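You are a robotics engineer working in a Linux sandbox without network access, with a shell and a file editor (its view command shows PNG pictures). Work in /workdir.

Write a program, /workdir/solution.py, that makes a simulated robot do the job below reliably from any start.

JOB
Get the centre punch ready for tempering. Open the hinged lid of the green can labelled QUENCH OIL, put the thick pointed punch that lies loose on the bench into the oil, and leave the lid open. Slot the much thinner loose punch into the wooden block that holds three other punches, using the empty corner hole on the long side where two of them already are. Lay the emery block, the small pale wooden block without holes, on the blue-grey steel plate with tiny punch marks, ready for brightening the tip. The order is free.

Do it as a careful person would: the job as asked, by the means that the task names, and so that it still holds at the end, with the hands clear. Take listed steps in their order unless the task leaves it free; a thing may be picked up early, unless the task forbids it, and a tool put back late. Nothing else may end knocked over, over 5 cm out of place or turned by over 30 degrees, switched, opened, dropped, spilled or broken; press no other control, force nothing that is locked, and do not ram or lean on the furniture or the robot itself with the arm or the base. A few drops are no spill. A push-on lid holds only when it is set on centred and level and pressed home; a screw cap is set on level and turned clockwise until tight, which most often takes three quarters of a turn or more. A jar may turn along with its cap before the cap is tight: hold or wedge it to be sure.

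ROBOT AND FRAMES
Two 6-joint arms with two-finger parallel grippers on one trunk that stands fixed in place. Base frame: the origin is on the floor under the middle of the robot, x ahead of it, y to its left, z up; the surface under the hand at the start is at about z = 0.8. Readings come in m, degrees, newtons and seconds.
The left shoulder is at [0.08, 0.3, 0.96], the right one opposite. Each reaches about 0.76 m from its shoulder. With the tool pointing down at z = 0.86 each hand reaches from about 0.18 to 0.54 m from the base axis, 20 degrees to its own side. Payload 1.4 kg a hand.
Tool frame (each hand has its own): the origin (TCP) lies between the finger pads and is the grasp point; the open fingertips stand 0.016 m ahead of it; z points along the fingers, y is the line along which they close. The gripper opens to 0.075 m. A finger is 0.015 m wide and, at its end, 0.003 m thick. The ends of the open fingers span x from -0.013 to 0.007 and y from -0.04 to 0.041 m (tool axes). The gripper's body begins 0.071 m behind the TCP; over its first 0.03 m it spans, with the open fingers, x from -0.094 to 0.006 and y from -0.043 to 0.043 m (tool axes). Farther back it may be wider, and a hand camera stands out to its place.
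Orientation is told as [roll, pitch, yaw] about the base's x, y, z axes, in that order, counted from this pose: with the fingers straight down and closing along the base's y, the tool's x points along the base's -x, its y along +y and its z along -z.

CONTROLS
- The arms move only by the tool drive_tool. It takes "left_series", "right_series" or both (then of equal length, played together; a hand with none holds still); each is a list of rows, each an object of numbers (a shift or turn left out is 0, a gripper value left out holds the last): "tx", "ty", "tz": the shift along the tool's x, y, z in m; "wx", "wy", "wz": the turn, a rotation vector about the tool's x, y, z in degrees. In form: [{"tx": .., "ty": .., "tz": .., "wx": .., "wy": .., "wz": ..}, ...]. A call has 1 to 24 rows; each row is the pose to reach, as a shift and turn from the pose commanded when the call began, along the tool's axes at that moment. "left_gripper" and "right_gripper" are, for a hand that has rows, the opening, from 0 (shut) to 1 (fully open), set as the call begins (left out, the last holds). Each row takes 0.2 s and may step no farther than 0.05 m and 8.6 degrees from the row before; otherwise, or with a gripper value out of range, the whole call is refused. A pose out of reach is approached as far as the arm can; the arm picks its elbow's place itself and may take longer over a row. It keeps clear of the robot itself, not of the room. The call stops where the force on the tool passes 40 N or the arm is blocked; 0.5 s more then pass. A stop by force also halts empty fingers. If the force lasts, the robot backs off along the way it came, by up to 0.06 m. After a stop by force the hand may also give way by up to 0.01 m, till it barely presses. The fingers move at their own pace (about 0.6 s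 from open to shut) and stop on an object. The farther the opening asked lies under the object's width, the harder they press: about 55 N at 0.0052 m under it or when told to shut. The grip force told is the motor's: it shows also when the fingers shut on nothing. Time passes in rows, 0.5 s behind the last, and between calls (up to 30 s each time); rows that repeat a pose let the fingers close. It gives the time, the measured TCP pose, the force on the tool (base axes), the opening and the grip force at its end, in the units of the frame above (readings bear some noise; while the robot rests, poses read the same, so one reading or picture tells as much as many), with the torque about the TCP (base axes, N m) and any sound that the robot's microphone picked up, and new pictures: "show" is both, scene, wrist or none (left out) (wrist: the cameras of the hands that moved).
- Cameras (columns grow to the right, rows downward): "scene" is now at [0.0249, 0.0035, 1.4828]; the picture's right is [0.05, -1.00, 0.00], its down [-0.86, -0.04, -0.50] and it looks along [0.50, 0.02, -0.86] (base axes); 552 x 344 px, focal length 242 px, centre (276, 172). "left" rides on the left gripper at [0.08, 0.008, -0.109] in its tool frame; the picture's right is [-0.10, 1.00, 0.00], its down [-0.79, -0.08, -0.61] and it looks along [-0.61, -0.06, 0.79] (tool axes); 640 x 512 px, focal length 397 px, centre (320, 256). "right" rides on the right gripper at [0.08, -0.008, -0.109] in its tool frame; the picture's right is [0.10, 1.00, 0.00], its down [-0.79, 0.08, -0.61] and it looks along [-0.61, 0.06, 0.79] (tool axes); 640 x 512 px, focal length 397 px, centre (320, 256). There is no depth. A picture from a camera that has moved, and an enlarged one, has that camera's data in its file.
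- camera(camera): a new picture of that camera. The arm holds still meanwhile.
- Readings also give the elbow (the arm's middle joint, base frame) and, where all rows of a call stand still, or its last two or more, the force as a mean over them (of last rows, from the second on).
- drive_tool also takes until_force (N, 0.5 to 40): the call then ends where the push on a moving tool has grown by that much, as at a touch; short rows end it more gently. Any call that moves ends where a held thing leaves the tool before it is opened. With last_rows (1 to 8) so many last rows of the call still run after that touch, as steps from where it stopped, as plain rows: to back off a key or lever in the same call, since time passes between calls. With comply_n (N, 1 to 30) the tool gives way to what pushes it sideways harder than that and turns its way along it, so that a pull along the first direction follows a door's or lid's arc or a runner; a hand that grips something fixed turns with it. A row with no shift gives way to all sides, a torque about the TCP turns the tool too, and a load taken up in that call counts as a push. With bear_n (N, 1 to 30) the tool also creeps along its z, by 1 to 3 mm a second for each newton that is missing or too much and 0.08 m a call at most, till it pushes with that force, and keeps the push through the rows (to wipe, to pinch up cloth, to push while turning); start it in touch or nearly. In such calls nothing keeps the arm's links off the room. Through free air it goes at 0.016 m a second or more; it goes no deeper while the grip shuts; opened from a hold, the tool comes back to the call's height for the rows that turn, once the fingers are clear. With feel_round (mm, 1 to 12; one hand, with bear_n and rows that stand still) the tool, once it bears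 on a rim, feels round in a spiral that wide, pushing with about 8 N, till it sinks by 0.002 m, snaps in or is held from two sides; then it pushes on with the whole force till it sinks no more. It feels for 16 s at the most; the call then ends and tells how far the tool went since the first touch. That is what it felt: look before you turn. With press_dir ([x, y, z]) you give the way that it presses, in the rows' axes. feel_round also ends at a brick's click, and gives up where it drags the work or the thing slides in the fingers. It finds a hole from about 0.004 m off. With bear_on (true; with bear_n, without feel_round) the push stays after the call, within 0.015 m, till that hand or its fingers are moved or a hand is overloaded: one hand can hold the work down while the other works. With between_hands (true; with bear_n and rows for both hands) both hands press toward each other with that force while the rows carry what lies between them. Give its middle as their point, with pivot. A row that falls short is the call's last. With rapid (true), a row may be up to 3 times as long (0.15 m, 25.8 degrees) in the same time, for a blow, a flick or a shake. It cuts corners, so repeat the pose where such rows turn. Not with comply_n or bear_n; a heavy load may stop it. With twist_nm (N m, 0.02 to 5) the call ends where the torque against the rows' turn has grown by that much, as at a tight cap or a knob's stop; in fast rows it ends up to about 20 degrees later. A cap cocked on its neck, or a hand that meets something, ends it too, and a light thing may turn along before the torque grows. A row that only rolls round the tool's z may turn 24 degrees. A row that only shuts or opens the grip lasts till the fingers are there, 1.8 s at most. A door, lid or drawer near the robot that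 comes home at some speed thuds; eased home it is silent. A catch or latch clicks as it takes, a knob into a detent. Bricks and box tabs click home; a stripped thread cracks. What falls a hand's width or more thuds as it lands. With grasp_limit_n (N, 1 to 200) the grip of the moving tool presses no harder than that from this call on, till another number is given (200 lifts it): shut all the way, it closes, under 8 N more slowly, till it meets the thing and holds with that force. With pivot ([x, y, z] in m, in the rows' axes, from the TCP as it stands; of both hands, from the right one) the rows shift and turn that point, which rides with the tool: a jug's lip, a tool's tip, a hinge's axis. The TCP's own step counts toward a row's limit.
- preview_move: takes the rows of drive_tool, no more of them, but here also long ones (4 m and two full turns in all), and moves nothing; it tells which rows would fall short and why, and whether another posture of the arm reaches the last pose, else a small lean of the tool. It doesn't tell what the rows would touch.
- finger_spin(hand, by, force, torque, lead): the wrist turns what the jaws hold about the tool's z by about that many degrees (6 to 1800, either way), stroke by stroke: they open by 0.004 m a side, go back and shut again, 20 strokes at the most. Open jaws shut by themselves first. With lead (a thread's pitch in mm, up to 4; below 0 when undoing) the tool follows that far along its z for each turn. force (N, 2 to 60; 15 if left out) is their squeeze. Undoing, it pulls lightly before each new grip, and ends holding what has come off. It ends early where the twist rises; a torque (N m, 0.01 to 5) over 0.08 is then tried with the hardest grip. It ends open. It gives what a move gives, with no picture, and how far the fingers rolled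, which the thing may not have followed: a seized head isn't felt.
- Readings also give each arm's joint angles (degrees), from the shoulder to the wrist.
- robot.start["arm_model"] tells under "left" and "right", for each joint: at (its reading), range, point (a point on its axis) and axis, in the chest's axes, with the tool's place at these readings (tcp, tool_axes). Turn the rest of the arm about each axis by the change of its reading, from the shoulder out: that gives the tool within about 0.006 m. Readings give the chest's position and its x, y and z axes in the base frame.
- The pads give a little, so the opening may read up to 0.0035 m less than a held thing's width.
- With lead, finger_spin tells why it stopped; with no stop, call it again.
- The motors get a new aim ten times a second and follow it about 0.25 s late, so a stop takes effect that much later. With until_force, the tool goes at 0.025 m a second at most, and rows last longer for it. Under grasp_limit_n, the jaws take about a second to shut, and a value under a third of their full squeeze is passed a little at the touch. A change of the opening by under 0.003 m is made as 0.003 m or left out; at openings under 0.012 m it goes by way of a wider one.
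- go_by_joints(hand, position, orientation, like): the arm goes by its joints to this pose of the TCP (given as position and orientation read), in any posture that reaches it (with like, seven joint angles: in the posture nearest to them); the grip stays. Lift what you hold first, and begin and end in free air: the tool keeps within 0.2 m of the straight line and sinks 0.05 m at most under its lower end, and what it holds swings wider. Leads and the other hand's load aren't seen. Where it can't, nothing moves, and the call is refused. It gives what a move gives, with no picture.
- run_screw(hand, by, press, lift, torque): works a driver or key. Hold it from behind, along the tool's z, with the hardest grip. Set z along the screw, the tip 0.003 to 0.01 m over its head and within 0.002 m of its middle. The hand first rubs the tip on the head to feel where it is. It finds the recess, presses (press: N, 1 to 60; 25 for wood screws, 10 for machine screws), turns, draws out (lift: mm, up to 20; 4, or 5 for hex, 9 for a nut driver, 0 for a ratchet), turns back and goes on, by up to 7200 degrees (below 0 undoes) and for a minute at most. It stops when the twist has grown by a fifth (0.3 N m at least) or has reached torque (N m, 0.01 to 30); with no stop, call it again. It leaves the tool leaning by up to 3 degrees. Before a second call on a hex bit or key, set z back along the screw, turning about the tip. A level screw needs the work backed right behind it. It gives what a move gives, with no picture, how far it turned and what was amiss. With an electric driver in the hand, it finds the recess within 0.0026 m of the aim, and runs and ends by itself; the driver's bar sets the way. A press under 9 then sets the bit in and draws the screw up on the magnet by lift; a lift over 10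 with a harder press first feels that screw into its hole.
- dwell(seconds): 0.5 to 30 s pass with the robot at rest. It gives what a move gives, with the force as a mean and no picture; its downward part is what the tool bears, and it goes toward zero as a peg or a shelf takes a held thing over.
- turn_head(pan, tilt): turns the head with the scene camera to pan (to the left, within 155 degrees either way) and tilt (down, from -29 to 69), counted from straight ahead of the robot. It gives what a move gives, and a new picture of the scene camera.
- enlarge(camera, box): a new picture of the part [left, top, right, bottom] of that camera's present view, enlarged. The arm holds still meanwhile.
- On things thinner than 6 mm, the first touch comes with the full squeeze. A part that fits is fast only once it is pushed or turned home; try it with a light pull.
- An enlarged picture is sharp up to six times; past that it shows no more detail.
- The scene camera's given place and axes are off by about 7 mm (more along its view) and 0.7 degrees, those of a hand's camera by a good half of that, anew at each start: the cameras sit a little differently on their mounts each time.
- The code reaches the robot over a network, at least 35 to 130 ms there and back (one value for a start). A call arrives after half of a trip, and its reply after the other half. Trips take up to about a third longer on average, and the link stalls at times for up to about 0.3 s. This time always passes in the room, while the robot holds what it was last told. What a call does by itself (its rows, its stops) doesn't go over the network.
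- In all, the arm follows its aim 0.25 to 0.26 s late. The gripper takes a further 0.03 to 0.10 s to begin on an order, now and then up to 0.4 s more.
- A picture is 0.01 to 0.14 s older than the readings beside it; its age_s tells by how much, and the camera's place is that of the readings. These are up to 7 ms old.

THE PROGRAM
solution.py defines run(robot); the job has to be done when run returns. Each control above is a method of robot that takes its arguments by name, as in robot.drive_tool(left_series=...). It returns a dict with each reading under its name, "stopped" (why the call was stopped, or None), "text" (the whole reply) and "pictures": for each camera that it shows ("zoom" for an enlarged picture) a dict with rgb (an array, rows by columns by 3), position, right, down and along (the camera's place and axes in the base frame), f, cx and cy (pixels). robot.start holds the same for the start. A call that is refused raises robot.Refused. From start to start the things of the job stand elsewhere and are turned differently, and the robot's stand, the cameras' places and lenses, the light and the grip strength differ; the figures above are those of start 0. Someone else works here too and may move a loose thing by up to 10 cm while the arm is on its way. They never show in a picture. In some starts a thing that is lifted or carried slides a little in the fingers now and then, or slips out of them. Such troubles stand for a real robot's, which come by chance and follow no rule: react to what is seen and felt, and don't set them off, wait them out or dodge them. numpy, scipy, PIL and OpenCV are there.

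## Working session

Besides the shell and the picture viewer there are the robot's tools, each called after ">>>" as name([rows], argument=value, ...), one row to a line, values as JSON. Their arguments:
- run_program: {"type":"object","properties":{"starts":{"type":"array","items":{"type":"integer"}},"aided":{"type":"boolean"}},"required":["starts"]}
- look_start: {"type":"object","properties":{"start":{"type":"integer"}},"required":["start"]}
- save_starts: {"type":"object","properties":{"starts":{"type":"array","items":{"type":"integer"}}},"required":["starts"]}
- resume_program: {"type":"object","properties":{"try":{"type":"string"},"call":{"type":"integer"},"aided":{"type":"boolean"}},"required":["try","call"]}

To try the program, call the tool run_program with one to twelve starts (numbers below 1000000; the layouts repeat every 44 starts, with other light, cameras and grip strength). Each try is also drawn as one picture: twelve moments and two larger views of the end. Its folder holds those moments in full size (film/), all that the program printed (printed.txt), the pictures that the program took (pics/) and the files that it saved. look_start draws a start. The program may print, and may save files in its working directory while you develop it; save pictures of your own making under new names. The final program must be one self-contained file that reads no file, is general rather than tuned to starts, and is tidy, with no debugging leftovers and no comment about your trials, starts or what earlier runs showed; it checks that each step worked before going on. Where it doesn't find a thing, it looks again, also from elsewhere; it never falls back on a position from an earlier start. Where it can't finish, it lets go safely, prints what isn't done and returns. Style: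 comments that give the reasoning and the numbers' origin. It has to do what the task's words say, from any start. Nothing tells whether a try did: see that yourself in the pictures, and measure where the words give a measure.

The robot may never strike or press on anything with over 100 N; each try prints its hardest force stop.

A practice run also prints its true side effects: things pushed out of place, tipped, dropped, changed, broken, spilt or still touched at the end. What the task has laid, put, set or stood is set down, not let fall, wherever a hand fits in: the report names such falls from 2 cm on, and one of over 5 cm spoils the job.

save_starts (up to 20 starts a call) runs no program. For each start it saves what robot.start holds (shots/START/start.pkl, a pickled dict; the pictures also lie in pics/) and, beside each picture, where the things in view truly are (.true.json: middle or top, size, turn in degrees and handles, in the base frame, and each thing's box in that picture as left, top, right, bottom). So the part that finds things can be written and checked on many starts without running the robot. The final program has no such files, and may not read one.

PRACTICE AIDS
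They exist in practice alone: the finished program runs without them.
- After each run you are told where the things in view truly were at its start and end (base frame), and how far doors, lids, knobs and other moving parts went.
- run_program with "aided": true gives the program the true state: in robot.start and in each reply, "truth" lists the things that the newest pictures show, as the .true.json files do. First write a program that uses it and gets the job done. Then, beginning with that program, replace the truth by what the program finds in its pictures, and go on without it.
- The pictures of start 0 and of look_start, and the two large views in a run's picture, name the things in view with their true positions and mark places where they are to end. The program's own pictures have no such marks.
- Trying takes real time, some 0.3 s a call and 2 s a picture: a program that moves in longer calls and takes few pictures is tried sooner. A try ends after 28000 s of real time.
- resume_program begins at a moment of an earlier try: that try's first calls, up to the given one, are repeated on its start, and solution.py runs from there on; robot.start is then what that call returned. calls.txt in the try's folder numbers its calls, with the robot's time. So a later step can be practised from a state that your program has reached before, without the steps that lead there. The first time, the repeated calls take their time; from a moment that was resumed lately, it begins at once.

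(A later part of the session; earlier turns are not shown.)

```bash
cd /workdir/dev; cat parts/p5_calib.py parts/p6_find.py
```

```text
# --------------------------------------------------------------- calibration

@dataclass
class Sighting:
    """Spots of bench in a hand's picture (as tangents from the camera's axis)
    and in the head camera's chart (as pixels), with the motor angles."""
    hand: str
    motor: np.ndarray
    tangents: np.ndarray
    chart_pixels: np.ndarray


# An arm's errors, as usual value and spread: its camera's mount (as stated),
# its base's stance, the joints' offsets and their sag under load (as measured).
ARM_ERRORS = np.array([[0] * 6 + [0, 0, 0, 0, -0.9 * DEG, 0] + [0] * 6 + [0, 0.4 * DEG, 1.8 * DEG, 1.6 * DEG, 4 * DEG, 0],
                       [0.003] * 3 + [0.3 * DEG] * 3 + [0.004, 0.004, 0.003, 0.4 * DEG, 0.4 * DEG, 0]
                       + [4 * DEG] * 6 + [0, 0.4 * DEG, 0.6 * DEG, 1.2 * DEG, 3 * DEG, 0]])
HEAD_SPREAD = np.array([0.006] * 3 + [0.6 * DEG] * 3)
# Beyond these a sighting may be off by this much in each joint, and a spot by 0.7 px.
STRAY, SPOT_SPREAD = 0.1 * DEG, 0.7 / 397


def calibrate(chart, arms, sightings):
    """Fit the arms' errors to the sightings, and return the head camera's.
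    Each unknown is counted in its own spread, which makes it its own misfit."""
    groups = {}
    for hand in HANDS:
        own = [s for s in sightings if s.hand == hand]
        if own:
            motor = np.array([s.motor for s in own])
            groups[hand] = (motor, Chain(hand).moments(motor), np.array([s.tangents for s in own]),
                            np.array([s.chart_pixels for s in own]))
    cuts = np.cumsum([6] + [24 + 6 * len(group[0]) for group in groups.values()])

    def per_arm(x):
        for hand, part in zip(groups, np.split(x, cuts)[1:]):
            mount, stance, offset, sag = np.split(ARM_ERRORS[0] + ARM_ERRORS[1] * part[:24], 4)
            yield hand, mount, Chain(hand, stance), offset, sag, STRAY * part[24:].reshape(-1, 6)

    def misfit(x):
        head, out = chart.nudged(HEAD_SPREAD * x[:6]), [x]
        for hand, mount, chain, offset, sag, stray in per_arm(x):
            motor, moments, tangents, chart_pixels = groups[hand]
            position, axes = camera_pose(chain, motor + offset + sag * moments + stray, mount)
            local = (head.on_level(chart_pixels, BENCH_Z) - position[:, None]) @ axes
            out.append((local[..., :2] / local[..., 2:] - tangents).ravel() / SPOT_SPREAD)
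        return np.concatenate(out)

    # First plainly, then so that a false sighting cannot pull the rest along.
    x = least_squares(misfit, np.zeros(cuts[-1]), max_nfev=8).x
    x = least_squares(misfit, x, loss="cauchy", f_scale=3, max_nfev=8).x
    for hand, *errors, _ in per_arm(x):
        arm = arms[hand]
        arm.mount, arm.chain, arm.offset, arm.sag = errors
    LOG.append(('calib',x.copy(),cuts,list(groups)))  #DEV
    return HEAD_SPREAD * x[:6]


def viewpoints(arm, shapes, room, centre, spread, seed):
    """Poses, `room` clear of everything, from which the hand's camera looks
    down on the bench within `spread` (x, y) of `centre`."""
    rng = np.random.default_rng(seed)
    n = 4000
    rot = tool_axes(rng.uniform(-2.3, 2.3, n), rng.uniform(-0.5, 1.3, n), rng.uniform(-0.5, 0.5, n))
    # The fingers hide the picture's lower part; the free part's middle is 19 degrees off the tool's z.
    gaze = apply(rot, [-0.33, 0, 0.94])
    spot = np.c_[centre[:2] + spread * rng.uniform(-1, 1, (n, 2)), np.full(n, BENCH_Z)]
    pos = spot - rng.uniform(0.22, 0.45, (n, 1)) * gaze - apply(rot, [0.08, 0, -0.109])
    q, slack = arm.solve(pos, rot)
    # The arm keeps to its own side of the trunk.
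    q = q[(slack > 8 * DEG) & (gaze[:, 2] < -0.55) & (q[:, 0] < 50 * DEG) & (q[:, 2] < 135 * DEG)]
    return q[clearance(arm.chain, q, FULL_GAP, shapes) > room]


def tour(start, poses, count):
    """So many of the poses, as unlike as may be, in a short order."""
    chosen = [start]
    for _ in range(min(count, len(poses))):
        chosen.append(poses[norm(poses[:, None] - chosen).min(1).argmax()])
    ordered = [chosen.pop(0)]
    while chosen:
        ordered.append(chosen.pop(int(np.argmin(norm((np.array(chosen) - ordered[-1]) * JOINT_LEVER)))))
    return ordered[1:]


def lookout(arms, spot, things, used):
    """The arm and pose with the best free view of a spot, away from the camera places used."""
    shapes, options = obstacles(things), []
    tall = [shape for thing in things.values() if thing.kind in ("can", "rack") for shape in solids(thing)]
    targets = spot + ring(0.04, 0.005)[::3]
    for arm in arms:
        q = viewpoints(arm, shapes, 0.03, spot, 0.0, len(used))[:400]
        eye = camera_pose(arm.chain, q, arm.mount)[0]
        lines = targets[:, None] + np.linspace(0.05, 1, 16)[:, None] * (eye[:, None, None] - targets[:, None])
        blocked = np.min([shape(lines).min(-1) for shape in tall], 0) < 0
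        cost = 4 * blocked.mean(1) + 2 * norm(eye - spot) - unit(eye - spot)[:, 2] + norm((q - arm.q) * JOINT_LEVER)
        for place in used:
            cost += 2 * ramp(norm(eye - place), 0.15, 0.0)
        options += [(c, arm, pose) for c, pose in zip(cost, q)]
    if not options:
        raise Trouble("no hand can look there")
    return min(options, key=lambda option: option[0])[1:]


# ------------------------------------------------------------ finding things

def work_area(bench, kind):
    """Where a thing may lie, as x and y ranges. The plate lies farthest back."""
    return np.array([(bench.x + 0.004, bench.x + WORK_DEPTH + (0.06 if kind == "plate" else 0.0)),
                     (bench.y - bench.detail, bench.y + bench.detail)])


def front_edge(view):
    """The x at which the bench's even brightness ends toward the robot."""
    plan = Plan(view, BENCH_Z, 0.002, [(0.15, 0.55), (-0.3, 0.4)])
    profile = np.median(np.log(plan.rgb.mean(-1) + 6), 1)
    off = np.flatnonzero(abs(profile - np.median(profile[-50:])) > 0.3)
    return plan.points[off[-1] if len(off) else 0, 0, 0]


def hull(view, corners):
    """Indices of the points that make up a convex piece's outline, and their pixels."""
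    pixels = np.clip(view.project(corners), -5000, 5000)
    order = cv2.convexHull(pixels.astype(np.float32), returnPoints=False).ravel()
    return order, pixels[order]


def covered(view, pieces, margin=0.003):
    """The view with these convex pieces, and a margin round them, masked out."""
    mask = np.ones(view.valid.shape, np.uint8)
    for corners in pieces:
        if ((corners - view.position) @ view.axes[:, 2]).max() > 0.02:
            polygon = hull(view, corners)[1].astype(np.int32)
            cv2.fillConvexPoly(mask, polygon, 0)
            cv2.polylines(mask, [polygon], True, 0, int(2 * margin * view.f / norm(corners[0] - view.position)) + 1)
    return replace(view, valid=view.valid & (mask > 0))


def toned(view, bench):
    """The view as lightness, warmth (red over blue) and greenness, each as the
    log of its ratio to the bare bench, which takes out exposure and colour cast."""
    mix = np.array([[1 / 3, 1, -0.5], [1 / 3, 0, 1], [1 / 3, -1, -0.5]], np.float32)
    tones = blur(np.log(view.rgb.astype(np.float32) + 6) @ mix, 0.6)
    rows, columns = grid(*(np.arange(0, n, 8) for n in view.valid.shape))
    pixels = np.c_[columns, rows]
    depth = view.on_level(pixels, BENCH_Z)[:, 0] - bench.x
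    bare = view.valid[rows, columns] & (view.rays(pixels)[:, 2] < -0.3) & (depth > 0.01) & (depth < WORK_DEPTH)
    return replace(view, rgb=tones - np.median(tones[rows, columns][bare if bare.sum() > 50 else ...], 0))


def ramp(value, zero, one):
    return np.clip((value - zero) / (one - zero), 0, 1)


def likeness(kind, tones):
    """How well tones suit a kind of thing, from 0 to 1. Measured against the bench,
    wood has warmth 0.5 and greenness 0.07; the plate warmth -0.2; the can's
    paint greenness 0.06 to 0.11; the punches' steel warmth -0.1 to -0.25."""
    light, warm, green = np.moveaxis(tones, -1, 0)
    if kind in ("emery", "rack"):
        return ramp(warm, 0.2, 0.38) * ramp(green, 0.01, 0.045)
    if kind == "plate":
        return ramp(warm, 0.02, -0.26) * ramp(green, 0.04, 0.02) * ramp(light, -0.6, -0.35)
    if kind == "can":
        return ramp(green, 0.02, 0.055) * ramp(warm, 0.12, 0.02)
    return ramp(warm, 0.04, -0.22) * ramp(green, 0.06, 0.03)


def ring(radius, z, x=0.0, y=0.0):
    return radius * heading(np.arange(0, 360, 15) * DEG) + [x, y, z]


def corners_of(size, levels=(-0.5, 0.5)):
    return np.stack(grid([-0.5, 0.5], [-0.5, 0.5], levels), 1) * size


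# The punches' radius along their length, from the head: the dark shank, then the bright tip.
SHANK = {"thin": [(-0.06, 0.0038), (-0.026, 0.007), (0.016, 0.007)],
         "thick": [(-0.058, 0.006), (-0.026, 0.011), (0.022, 0.011)]}
TIP = {"thin": [(0.06, 0.0023)], "thick": [(0.043, 0.0075), (0.052, 0.0045), (0.058, 0.001)]}


def pieces(kind, detail=0.0):
    """A thing's convex pieces about its centre, upper ones first, each with how its
    outline counts: any edge, an edge with the bluer side inside, or only as a cover for later pieces."""
    if kind in SHANK:
        shank, tip = (np.concatenate([ring(r, x)[:, ::-1] for x, r in part[kind]]) for part in (SHANK, TIP))
        return [("steel", np.concatenate([shank, tip]))]
    if kind == "can":
        hinge, axes = lid_frame(Thing(kind, 0, 0, 0), detail)
        knob, lid = (hinge + (middle + np.concatenate([ring(r, h), ring(r, -h)])) @ axes.T for middle, r, h in
                     ((KNOB_MIDDLE, KNOB_RADIUS, KNOB_HALF_HEIGHT), (LID_MIDDLE, LID_RADIUS, 0.002)))
        wall = np.concatenate([ring(CAN_RADIUS, z) for z in (CAN_FLOOR_Z, CAN_RIM_Z)])
        foot = corners_of([CAN_FOOT, CAN_FOOT, 1], [BENCH_Z, CAN_FLOOR_Z])
        return [("edge", piece - BENCH_Z * UP) for piece in (knob, lid, wall, foot)]
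    size = np.array(SIZE[kind]) - (0 if kind == "plate" else 0.0015)    # the wooden blocks' edges are eased
    block = [("edge", corners_of(size, [0.5])), ("edge", corners_of(size))]
    if kind != "rack":
        return block
    top = RACK[2] / 2
    standing = [("cover", np.concatenate([ring(0.013, top, x, y), ring(0.02, top + 0.1, x, y)]))
                for x, y in FILLED_HOLES * [1, detail]]
    return standing + [("edge", ring(HOLE_RADIUS, top, x, y)) for x, y in EMPTY_HOLES * [1, detail]] + block


def placed(thing):
    """The thing's pieces where it stands."""
    if thing.kind in SIZE or thing.kind == "can":
        return [thing.centre + corners @ thing.axes.T for _, corners in pieces(thing.kind, thing.detail)]
    return []


def outline(view, model, centre, axes, spacing=0.003):
    """Points along a model's visible outline, their outward normals in the picture,
    and whether the inside is to be the bluer."""
    points, normals, steel, covers = [], [], [], []
    for role, corners in model:
        corners = centre + corners @ axes.T
        order, pixels = hull(view, corners)
        sides = np.roll(pixels, -1, 0) - pixels
        outward = unit(sides[:, ::-1] * [1, -1] + 1e-9)
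        outward *= np.sign(((pixels - pixels.mean(0)) * outward).sum())
        if role != "cover":
            length = np.r_[0, np.cumsum(norm(sides))]
            marks = np.arange(0, length[-1], spacing * view.f / norm(centre - view.position))
            along = np.stack([np.interp(marks, length, column) for column in corners[np.r_[order, order[0]]].T], 1)
            free = np.ones(len(marks), bool)
            for polygon, faces in covers:
                free &= ((view.project(along)[:, None] - polygon) * faces).sum(-1).max(-1) > 0.5
            points.append(along[free])
            normals.append(outward[np.searchsorted(length, marks[free], "right") - 1])
            steel.append(np.full(free.sum(), role == "steel"))
        covers.append((pixels, outward))
    return np.concatenate(points), np.concatenate(normals), np.concatenate(steel)


# The support that an outline has by chance on the bare bench.
CHANCE = 0.2


def fit(view, model, centre, axes, freedoms, reach):
    """Move a model by up to about `reach` till its outline lies on the toned view's edges.
    Each freedom is a shift and a turn that move it by about a metre. Returns its
    centre and axes, the edges' support (0 to 1) and the share of it in view."""
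    trials = np.stack(grid(*[np.arange(-2, 3)] * len(freedoms)), 1)
    valid = cv2.erode(view.valid.astype(np.uint8), np.ones((3, 3), np.uint8), borderValue=0)
    for step in np.geomspace(reach / 3, 0.0003, int(np.log(reach / 0.0009) / np.log(1.6)) + 2):
        points, normals, steel = outline(view, model, centre, axes, max(0.003, 1.5 * step))
        moves = step * (freedoms[:, None, :3] + np.cross(freedoms[:, None, 3:], points - centre))
        pixels = view.project(points)
        pixels = pixels + np.tensordot(trials, view.project(points + moves) - pixels, 1)
        across = normals * max(1.3, 0.7 * step * view.f / norm(centre - view.position))
        jump = sample(view.rgb, pixels + across) - sample(view.rgb, pixels - across)
        jump = np.where(steel, np.maximum(3 * jump[..., 1] + 0.5 * abs(jump[..., 0]), 0), np.sqrt(jump**2 @ np.float32([1, 1.7, 6])))
        seen = sample(valid, pixels) > 0
        support = np.where(seen, jump / (jump + 0.2), CHANCE)
        best = (support.mean(1) - 1e-4 * norm(trials)).argmax()
        change = step * trials[best] @ freedoms
        centre, axes = centre + change[:3], Rotation.from_rotvec(change[3:]).as_matrix() @ axes
    return centre, axes, support[best][seen[best]].mean() if seen[best].any() else 0.0, seen[best].mean()


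def blobs(view, kind, area, count):
    """Places and yaws (up to half a turn) where a patch of the kind's colour and size stands alone."""
    cell, levels = 0.002, [BENCH_Z + 0.008]
    if kind == "can":
        cell, levels, size = 0.004, [CAN_FLOOR_Z + 0.01, LID_Z], (0.1, 0.1)
    elif kind in SHANK:
        size = (0.095, SIZE[kind][1])
    else:
        cell, levels, size = 0.003, [BENCH_Z + share * SIZE[kind][2] for share in (0.1, 1)], SIZE[kind][:2]
    plans = [Plan(view, z, cell, area) for z in levels]
    like = np.min([np.where(plan.valid, likeness(kind, plan.rgb), 0.25) for plan in plans], 0).astype(np.float32)
    offsets = np.arange(-30, 31) * cell
    yaws = np.arange(0, 180, 180 if kind == "can" else 10) * DEG
    responses = []
    for yaw in yaws:
        along, across = np.moveaxis(np.stack(np.meshgrid(offsets, offsets, indexing="ij"), -1) @ turn(2, yaw)[:2, :2], -1, 0)
        inside, *flanks = (cv2.filter2D(like, -1, patch / patch.sum(), borderType=cv2.BORDER_CONSTANT) for patch in (
            (abs(along) < size[0] / 2) & (abs(across - middle) < half) for middle, half in
            ((0, size[1] / 2), (0.6 * size[1] + 0.005, 0.004), (-0.6 * size[1] - 0.005, 0.004))))
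        responses.append(inside - np.max(flanks, 0))
    response, which = np.max(responses, 0), np.argmax(responses, 0)
    for _ in range(count):
        _, best, _, (j, i) = cv2.minMaxLoc(response)
        if best < 0.12:
            return
        yield plans[0].points[i, j], yaws[which[i, j]]
        cv2.circle(response, (j, i), int(max(size) / 2 / cell), 0, -1)


def share_like(view, kind, points):
    """The mean likeness at those of the points that are in view, or None."""
    pixels = view.project(points)
    seen = sample(view.valid.astype(np.uint8), pixels) > 0
    return likeness(kind, sample(view.rgb, pixels))[seen].mean() if seen.any() else None


def colour_lead(view, thing, centre, axes):
    """How much better the colours suit the thing inside its outline than next to it."""
    kind, flanks = thing.kind, []
    if kind == "can":
        inside = np.concatenate([ring(0.03, z - BENCH_Z) for z in (0.82, 0.84, 0.94, 0.96)])
    elif kind == "rack":    # wood shows in the empty holes only
        inside = np.concatenate([ring(0.008, RACK[2] / 2, x, y) for x, y in EMPTY_HOLES * [1, thing.detail]])
    elif kind in SHANK:
        radius, along = SIZE[kind][1] / 2, np.linspace(-0.04, 0.015, 8)
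        inside = np.concatenate([ring(0.8 * radius, x)[:, ::-1] for x in along])
        side = unit(np.cross(axes[:, 0], view.position - centre)) @ axes
        flanks = [np.outer(along, [1, 0, 0]) + sign * (radius + 0.005) * side for sign in (1, -1)]
    else:
        inside = np.stack(grid(np.linspace(-0.45, 0.45, 11), np.linspace(-0.44, 0.44, 9), [0.5]), 1) * SIZE[kind]
        flanks = [np.stack(grid([end], np.linspace(-0.3, 0.3, 5), [0]), 1) * SIZE[kind] for end in (-0.7, 0.7)]
    inside, *flanks = (share_like(view, kind, centre + probes @ axes.T) or 0.0 for probes in [inside] + flanks)
    return inside - (np.mean(flanks) if flanks else 0.0)


def tip_brightness(view, kind, centre, axes):
    """By how much a punch's tip end is lighter than its head end; the tips are polished."""
    probes = np.concatenate([ring(0.3 * SIZE[kind][1], x)[:, ::-1] for x in np.arange(0.026, 0.053, 0.004)])
    tip, head = (sample(view.rgb, view.project(centre + sign * probes @ axes.T))[:, 0].mean() for sign in (1, -1))
    return np.clip(tip - head, -1, 0.5)


# Real things score 0.7 to 1; the brush, the wax tin and stains stay well below.
LEAST_SCORE = {"can": 0.62, "rack": 0.68, "emery": 0.75, "plate": 0.55, "thick": 0.6, "thin": 0.6}


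def refined(view, thing, reach, lift=0.0, least_share=0.55):
    """A thing fitted to a toned view, `lift` above the bench: its score and the thing."""
    # It slides and turns on the bench. Its distance is left free as well, as the
    # camera's height is uncertain, and is then put right along the line of sight.
    start = thing.centre + lift * UP
    freedoms = np.array([[1, 0, 0, 0, 0, 0], [0, 1, 0, 0, 0, 0], [0, 0, 0, 0, 0, 20],
                         [*(start - view.position) * 3, 0, 0, 0]])
    centre, axes, support, share = fit(view, pieces(thing.kind, thing.detail), start, thing.axes, freedoms, reach)
    score = support + 0.3 * colour_lead(view, thing, centre, axes)
    if thing.kind in SHANK:
        score += 0.15 * tip_brightness(view, thing.kind, centre, axes)
    x, y, _ = view.on_level(view.project(centre), start[2])
    return score * (share > least_share), replace(thing, x=x, y=y, yaw=np.arctan2(axes[1, 0], axes[0, 0]))


def best_fit(view, guesses, reach, **options):
    return max((refined(view, guess, reach, **options) for guess in guesses), key=lambda f: f[0], default=(0.0, None))


def confirm(view, thing, reach=0.009, **options):
    """The thing as the view shows it near its known pose, or None."""
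    score, seen = refined(view, thing, reach, **options)
    NOTE('confirm',thing.kind,score,(seen.centre-thing.centre)[:2]*1e3,wrap(seen.yaw-thing.yaw)/DEG)  #DEV
    return seen if score > LEAST_SCORE[thing.kind] else None


def find(view, kind, area, **options):
    """The best match for a kind of thing in the area, or None."""
    guesses = []
    for spot, yaw in blobs(view, kind, area, 1 if kind == "can" else 3):
        if kind == "can":   # first the wall, then the square foot, then the knob's side of it
            can = refined(view, Thing(kind, *spot[:2], 0.0), 0.025)[1]
            can = best_fit(view, [replace(can, yaw=a) for a in np.arange(0, 90, 18) * DEG], 0.009)[1]
            guesses += [replace(can, yaw=can.yaw + a) for a in np.arange(0, 360, 90) * DEG]
        elif kind == "rack":
            guesses += [Thing(kind, *spot[:2], yaw + a, side) for a in (0, np.pi) for side in (1, -1)]
        elif kind in SHANK:     # the stout part's middle lies 0.008 m behind the punch's
            guesses += [Thing(kind, *(spot + 0.008 * heading(a))[:2], a) for a in (yaw, yaw + np.pi)]
        else:
            guesses.append(Thing(kind, *spot[:2], yaw))
    score, thing = best_fit(view, guesses, 0.004 if kind == "can" else 0.012, **options)
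    NOTE('find',kind,score,thing and np.array([thing.x,thing.y,wrap(thing.yaw)/DEG]))  #DEV
    return thing if score > LEAST_SCORE[kind] else None


def lid_angle(view, can):
    """How far the lid is open, or None if the view doesn't tell. Let go, it either
    falls shut or stands at 75 degrees or more."""
    def support(angle, count):
        model = pieces("can", angle)[:count]
        *_, edges, share = fit(view, model, can.centre, can.axes, np.eye(6)[:2], 0.002)
        return edges * (share > 0.5)

    angles = np.arange(75, 106, 3) * DEG
    shut, standing = support(0.0, 1), [support(angle, 2) for angle in angles]
    NOTE('lid',shut,max(standing),angles[np.argmax(standing)]/DEG)  #DEV
    if max(shut, *standing) < 0.4:
        return None
    return 0.0 if shut > max(standing) else angles[np.argmax(standing)]


def hole_filled(view, rack):
    """Whether something stands in the goal hole, or None if the hole is out of view."""
    probes = goal_hole(rack) + np.concatenate([ring(r, 0) for r in (0.004, 0.008, 0.011)])
    if (sample(view.valid.astype(np.uint8), view.project(probes)) > 0).mean() < 0.9:
        return None
    NOTE('hole',share_like(view, "rack", probes))  #DEV
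    return share_like(view, "rack", probes) < 0.8


def measured_hold(view, hold, pos, rot):
    """Where a thing lies in the fingers, from the hand's own view. It can only
    slide and turn between the pads."""
    freedoms = np.array([[*rot[:, 0], 0, 0, 0], [*rot[:, 2], 0, 0, 0], [0, 0, 0, *20 * rot[:, 1]], [*0.3 * rot[:, 1], 0, 0, 0]])
    model = [("edge", corners) for _, corners in pieces(hold.kind)]
    centre, axes, support, share = fit(view, model, pos + rot @ hold.centre, rot @ hold.axes, freedoms, 0.009)
    return Hold(hold.kind, (centre - pos) @ rot, rot.T @ axes), support
```

```bash
cd /workdir/dev; cat parts/p7_plan.py
```

```text
# ------------------------------------------------------------------ planning

LEAST_SLACK = 2 * DEG


def strain(arm, pos, rot, gap, shapes, least_room, ample_room=0.02, **options):
    """Joint angles for tool poses, and a cost for each: none with room to spare
    round the hand and in the joints, infinite where either runs out."""
    pos, rot = np.broadcast_to(pos, rot.shape[:-1]), rot
    q, slack = arm.solve(pos, rot)
    usable = (slack > LEAST_SLACK) & (q[..., 0] < 60 * DEG)
    room = np.full(slack.shape, -1.0)
    room[usable] = clearance(arm.chain, q[usable], gap, shapes, **options)
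    cost = (np.maximum(1 - slack / (14 * DEG), 0)**2
            + 1.5 * np.maximum((ample_room - room) / (ample_room - least_room), 0)**2)
    return q, np.where(room > least_room, cost, np.inf)


# The middle of the finger pads, where the knob's head is to lie.
KNOB_PINCH = np.array([-0.004, 0, 0.002])
KNOB_GAP = 0.045


def knob_grip(can, angle, spin, tilt):
    """The tool pinching the knob's head across, spun about and tilted from its axis."""
    hinge, axes = lid_frame(can, angle)
    rot = axes @ tool_axes(spin, tilt)
    return hinge + apply(axes, KNOB_MIDDLE) - apply(rot, KNOB_PINCH), rot


def plan_lid(arm, can, shapes, last=100 * DEG):
    """The cheapest way to swing the lid by its knob, as far as the arm can.

    The head is round, so it can spin and tilt between the pads as the lid
    turns; each 5 degrees of the lid may take 10 of either. Returns the cost and
    rows of lid angle, spin and tilt.
    """
    spins, tilts = np.arange(-180, 180, 10) * DEG, np.arange(-50, 101, 10) * DEG
    spin, tilt = np.meshgrid(spins, tilts, indexing="ij")
    angles = np.linspace(can.detail, last, int(round((last - can.detail) / (5 * DEG))) + 1)
    moves = list(itertools.product((-1, 0, 1), repeat=2))

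    def shifted(table, move):
        padded = np.pad(np.roll(table, move[0], 0), [(0, 0), (1, 1)] + [(0, 0)] * (table.ndim - 2),
                        constant_values=np.inf)
        return padded[:, 1 - move[1]:1 - move[1] + len(tilts)]

    def coming_and_going(angle):
        pos, rot = knob_grip(can, angle, spin, tilt)
        around = shapes + can_solids(can) + [lid_solid(can, angle, under=0.02)]
        return strain(arm, pos - 0.04 * rot[..., 2], rot, KNOB_GAP, around, 0.004)[1]

    total, stages, before = coming_and_going(angles[0]), [], None
    for angle in angles:
        around = shapes + can_solids(can) + [lid_solid(can, angle, under=0.02)]
        q, cost = strain(arm, *knob_grip(can, angle, spin, tilt), KNOB_GAP, around, 0.003, 0.012)
        options = [total]
        if before is not None:
            steps = [abs(shifted(before, move) - q).max(-1) for move in moves]
            options = [np.where(step < 25 * DEG, shifted(total, move) + 0.25 * np.hypot(*move), np.inf)
                       for move, step in zip(moves, steps)]
        total, before = np.min(options, 0) + 0.4 * cost, q
        if not np.isfinite(total).any():
            break
        stages.append((total, np.argmin(options, 0)))
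    while stages and not np.isfinite(total := stages[-1][0] + coming_and_going(angles[len(stages) - 1])).any():
        stages.pop()
    if len(stages) < 2:
        return np.inf, np.zeros((1, 3))
    i, j = np.unravel_index(total.argmin(), total.shape)
    rows = []
    for angle, (_, choice) in reversed(list(zip(angles, stages))):
        rows.append((angle, spins[i], tilts[j]))
        move = moves[choice[i, j]]
        i, j = (i - move[0]) % len(spins), j - move[1]
    return total.min(), np.unwrap(rows[::-1], axis=0)


def plan_rim_lift(arm, can, shapes, last=100 * DEG):
    """The cheapest way to lift the lid by its edge and push it over from beneath.

    The lid overhangs the wall by 3 mm. The shut fingers, held flat like a
    chisel, touch the wall below it, slide up, slip in over the rim and follow
    the lid's arc. Returns the cost and the joint angles: off the wall, at the
    wall, the way up, and drawn back.
    """
    bearing, dip, roll, swing = grid(np.arange(-75, 76, 5) * DEG, np.array([0, 8, 16]) * DEG,
                                     np.array([-90, 90]) * DEG, np.arange(-30, 31, 15) * DEG)
    outward = heading(can.yaw + bearing)

    def tool(tip, share=0.0):
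        rot = tool_axes(can.yaw + bearing + np.pi + share * swing, np.pi / 2 - dip * (1 - share)) @ turn(2, roll)
        return tip - FINGERTIP_Z * rot[..., 2], rot

    # Radius and height of the tip. It is aimed 2 mm into the wall, to be sure to touch it.
    stages = [strain(arm, *tool(can.at(0, 0, z) + radius * outward), 0.0, shapes, 0.01) for radius, z in (
        (CAN_RADIUS + 0.03, CAN_RIM_Z - 0.012), (CAN_RADIUS - 0.002, CAN_RIM_Z - 0.012),
        (CAN_RADIUS - 0.002, CAN_RIM_Z + 0.008), (CAN_RADIUS - 0.006, CAN_RIM_Z + 0.016),
        (CAN_RADIUS - 0.018, CAN_RIM_Z + 0.022))]
    on_lid = LID_MIDDLE + 0.025 * heading(bearing) - [0, 0, 0.005]
    for share in np.linspace(0, 1, 12):
        angle = 22 * DEG + share * (last - 22 * DEG)
        hinge, axes = lid_frame(can, angle)
        pos, rot = tool(hinge + on_lid @ axes.T, share)
        # The fingers are to touch the lid, so it is checked a little farther open.
        around = shapes + can_solids(can) + [lid_solid(can, angle + 8 * DEG, over=0.02)]
        stages.append(strain(arm, pos, rot, 0.0, around, 0.002, 0.008))
    stages.append(strain(arm, pos - 0.05 * rot[..., 2], rot, 0.0, around, 0.002, 0.008))
    q, costs = (np.array(part) for part in zip(*stages))
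    cost = 0.4 * costs.sum(0) + (bearing / (50 * DEG))**2 + abs(swing) + dip
    return cost.min(), q[:, cost.argmin()]


@dataclass
class Hold:
    """Where a held thing's middle and axes lie in the tool's axes; one or many."""
    kind: str
    centre: np.ndarray
    axes: np.ndarray

    def tool(self, centre, axes):
        """The tool's pose that puts the thing at this one."""
        rot = axes @ flip(self.axes)
        return centre - apply(rot, self.centre), rot

    def __getitem__(self, index):
        return Hold(self.kind, self.centre[index], self.axes[index])

    @property
    def points(self):
        along, across, up = grid(np.linspace(-0.5, 0.5, 7), [-0.5, 0.5], [-0.5, 0.5])
        return self.centre[..., None, :] + (np.c_[along, across, up] * SIZE[self.kind]) @ flip(self.axes)


# Per thing: the fingertips' height over the bench, and the grip's places along it, from the middle.
TAKE_HEIGHT = {"thin": 0.002, "thick": 0.003, "emery": 0.005}
TAKE_SHIFTS = {"thin": np.arange(-0.02, 0.016, 0.005), "thick": np.arange(-0.035, 0.021, 0.011),
               "emery": np.arange(-0.036, 0.037, 0.012)}
LIFT = 0.06 * UP
# The fingers open this much more than the thing's width to let it go.
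RELEASE_PLAY = 0.022


@dataclass
class Berth:
    """The tool's pose at a set-down, the way in (reversed) and the empty hand's way out."""
    pos: np.ndarray
    rot: np.ndarray
    entry: np.ndarray
    exit: np.ndarray
    final: bool


@dataclass
class Transfer:
    cost: float
    arm: Arm = None
    hold: Hold = None
    berth: Berth = None


def cheapest(transfers):
    return min(transfers, key=lambda transfer: transfer.cost, default=Transfer(np.inf))


def all_holds(kind):
    """The ways to hold a lying thing across its width, and their costs."""
    way, pitch, shift = grid([0, np.pi], np.arange(-30, 53, 5) * DEG, TAKE_SHIFTS[kind])
    rot = tool_axes(way, pitch)
    pos = np.outer(shift, [1, 0, 0]) - apply(rot, [-0.002, 0, 0.011])
    pos[:, 2] = TAKE_HEIGHT[kind] - SIZE[kind][2] / 2 - (finger_points(0.0) @ flip(rot))[..., 2].min(-1)
    return Hold(kind, -apply(flip(rot), pos), flip(rot)), 0.5 * (pitch / (50 * DEG))**2 + 0.5 * (shift / 0.035)**2


def handling(arm, pos, rot, gap, shapes):
    """The cost of bringing the tool down to a lying thing, and up again."""
    cost = strain(arm, pos, rot, gap, shapes, 0.004, 0.015, tips_on_bench=True)[1]
    for share in (0.5, 1):
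        live = np.isfinite(cost)
        cost[live] += 0.5 * strain(arm, pos[live] + share * LIFT, rot[live], gap, shapes, 0.004, 0.015)[1]
    return cost


def takes(arm, holds, thing, shapes):
    """For each hold the best way to come by it: cost, opening and the tool's pose.
    The fingers may come in askew; as they shut, they turn the thing to fit."""
    pos, square = holds.tool(thing.centre, thing.axes)
    options = []
    for skew, (play, extra) in itertools.product(np.array([0, -12, 12, -24, 24]) * DEG, ((0.03, 0.0), (0.016, 1.5))):
        # About 0.035 m of a finger's width lies beside the thing.
        gap = min(SIZE[thing.kind][1] / np.cos(skew) + 0.035 * np.tan(abs(skew)) + play, FULL_GAP)
        rot = turn(2, skew) @ square
        cost = extra + 6 * abs(skew) + handling(arm, pos, rot, gap, shapes)
        if skew:
            turned = pos[:, None] + holds.points @ flip(rot)
            cost[np.min([shape(turned).min(-1) for shape in shapes], 0) < 0.003] = np.inf
        options.append((cost, np.full(len(cost), gap), pos, rot))
    best = np.argmin([option[0] for option in options], 0), np.arange(len(pos))
    return [np.array(part)[best] for part in zip(*options)]


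def upright(spin, tilt, down):
    """A punch's axes when it stands: tip down (1) or head down (-1), tilted in the fingers' plane."""
    return turn(2, spin) @ turn(1, tilt + down * np.pi / 2)


def berths(kind, things):
    """Where a thing may be let go: its middle and axes, the way back out, and a cost."""
    half = SIZE[kind][0] / 2
    if kind == "emery":
        plate = things["plate"]
        skew, along, across = grid(np.arange(-180, 180, 10) * DEG, [-0.015, 0, 0.015], [-0.008, 0, 0.008])
        centre = plate.at(0, 0, BENCH_Z + SIZE["plate"][2] + SIZE[kind][2] / 2) + np.c_[along, across] @ plate.axes.T[:2]
        cost = 1.5 * np.sin(skew)**2 + abs(along) / 0.01 + abs(across) / 0.005
        return centre, turn(2, plate.yaw + skew), np.tile(0.045 * UP, (len(cost), 1)), cost
    if kind == "thin":
        # Head down it stands like the others. The hole's play allows 16 degrees.
        spin, tilt, down, short = grid(np.arange(-180, 180, 10) * DEG, np.array([-7, 0, 7]) * DEG, [-1, 1], [0, 0.007])
        axes = upright(spin, tilt, down)
        rise = -down[:, None] * axes[..., 0]
        depth = RACK_TOP_Z - HOLE_FLOOR_Z
        centre = goal_hole(things["rack"]) - depth / 2 * UP + (half - depth / 2 + short)[:, None] * rise
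        return centre, axes, (depth + 0.02 - short)[:, None] * rise, 6.0 * (down > 0) + 6 * abs(tilt) + 100 * short
    spin, tilt, down, depth = grid(np.arange(-180, 180, 15) * DEG, np.arange(-24, 25, 12) * DEG, [-1, 1],
                                   np.arange(0.06, 0.13, 0.015))
    axes = upright(spin, tilt, down)
    rise = -down[:, None] * axes[..., 0]
    centre = things["can"].at(0, 0, CAN_RIM_Z) - np.outer(depth / 2, UP) + (half - depth / 2)[:, None] * rise
    return centre, axes, np.outer(depth + 0.02, UP), abs(tilt) + 30 * (0.13 - depth)


def plan_berth(arm, holds, hold_cost, things):
    """The best of the holds together with its set-down at the thing's goal."""
    kind = holds.kind
    shapes = obstacles(things, without=[kind])
    holds, hold_cost = holds[np.isfinite(hold_cost)], hold_cost[np.isfinite(hold_cost)]
    centre, axes, entry, cost = berths(kind, things)
    pos, rot = holds[:, None].tool(centre, axes)
    cost = hold_cost[:, None] + cost
    gap = SIZE[kind][1] + RELEASE_PLAY
    # Reach is quick to check; the room is then checked for the likeliest only.
    for step in (0, entry):
        cost = np.where(arm.solve(pos + step, rot)[1] > LEAST_SLACK, cost, np.inf)
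    ranked = np.argsort(cost, axis=None)[:np.isfinite(cost).sum()]
    best = Transfer(np.inf)
    for first in range(0, len(ranked), 1500):
        i, j = np.unravel_index(ranked[first:first + 1500], cost.shape)
        if cost[i[0], j[0]] > best.cost:
            break
        p, r = pos[i, j], rot[i, j]
        away = entry[j] if kind == "emery" else 0.015 * UP - 0.06 * r[..., 2]
        total = cost[i, j] + strain(arm, p, r, gap, shapes, 0.003, 0.01)[1]
        for step in (entry[j] / 2, entry[j], away):
            live = np.isfinite(total)
            total[live] += 0.4 * strain(arm, (p + step)[live], r[live], gap, shapes, 0.003, 0.015)[1]
        k = total.argmin()
        if total[k] < best.cost:
            best = Transfer(total[k], arm, holds[i[k]], Berth(p[k], r[k], entry[j[k]], away[k], True))
    return best


def free_spots(kind, things, eye):
    """Poses on the bench where a thing can lie clear of the others and in the
    head camera's sight: middles, axes, and a cost for the way there."""
    bench, thing = things["bench"], things[kind]
    x, y, yaw = grid(bench.x + np.arange(0.08, 0.33, 0.04), bench.y + np.arange(-0.42, 0.43, 0.04), np.arange(0, 360, 20) * DEG)
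    centre, axes = np.c_[x, y, np.full(len(x), thing.centre[2])], turn(2, yaw)
    body = centre[:, None] + np.linspace(-0.06, 0.06, 5)[:, None] * axes[:, None, :, 0]
    sight_lines = body[:, :, None] + np.linspace(0.04, 0.3, 8)[:, None] * unit(eye - body)[:, :, None]
    usable = body[..., 0].min(1) > bench.x + 0.04
    for shape in obstacles(things, without=[kind]):
        usable &= (shape(body).min(1) > 0.045) & (shape(sight_lines).min((1, 2)) > 0.01)
    return centre[usable], axes[usable], 3 * norm(centre - thing.centre)[usable]


def plan_aside(arm, hold, spots, shapes):
    """The transfer that lays a thing at the cheapest of the spots."""
    centre, axes, cost = spots
    pos, rot = hold.tool(centre, axes)
    cost = cost + handling(arm, pos, rot, SIZE[hold.kind][1] + RELEASE_PLAY, shapes)
    if not np.isfinite(cost).any():
        return Transfer(np.inf)
    k = cost.argmin()
    return Transfer(cost[k], arm, hold, Berth(pos[k], rot[k], LIFT, LIFT, False))


# Laying a thing down and taking it anew is worth this much strain.
RELAY_COST = 3.0


def plan_transfer(arms, kind, things, eye, then=None):
    """The best way to take a thing to its goal; where no one hold serves well, to a
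    spot from which another does. With `then`, the things as they will stand by the
    time it goes to its goal, only such a spot is looked for."""
    shapes = obstacles(things, without=[kind])
    holds, base = all_holds(kind)
    costs = {arm: base + takes(arm, holds, things[kind], shapes)[0] for arm in arms}
    options = [] if then else [plan_berth(arm, holds, cost, things) for arm, cost in costs.items()]
    if cheapest(options).cost > RELAY_COST + 2:
        later = then or things
        centre, axes, way = free_spots(kind, later, eye)
        # Unlike holds are tried: from either end, in three ranges of pitch.
        groups = list(itertools.product(arms, np.array_split(np.arange(len(base)), 6)))
        onward = np.full(len(way), np.inf)
        for arm, group in groups:
            last = plan_berth(arm, holds[group], base[group], later)
            if last.arm:
                onward = np.minimum(onward, last.cost + handling(
                    arm, *last.hold.tool(centre, axes), SIZE[kind][1] + 0.03, obstacles(later, without=[kind])))
        usable = np.isfinite(onward)
        for arm, group in groups:
            k = group[costs[arm][group].argmin()]
            if np.isfinite(costs[arm][k]):
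                spots = centre[usable], axes[usable], (RELAY_COST + costs[arm][k] + way + onward)[usable]
                options.append(plan_aside(arm, holds[k], spots, shapes))
    return cheapest(options)
```

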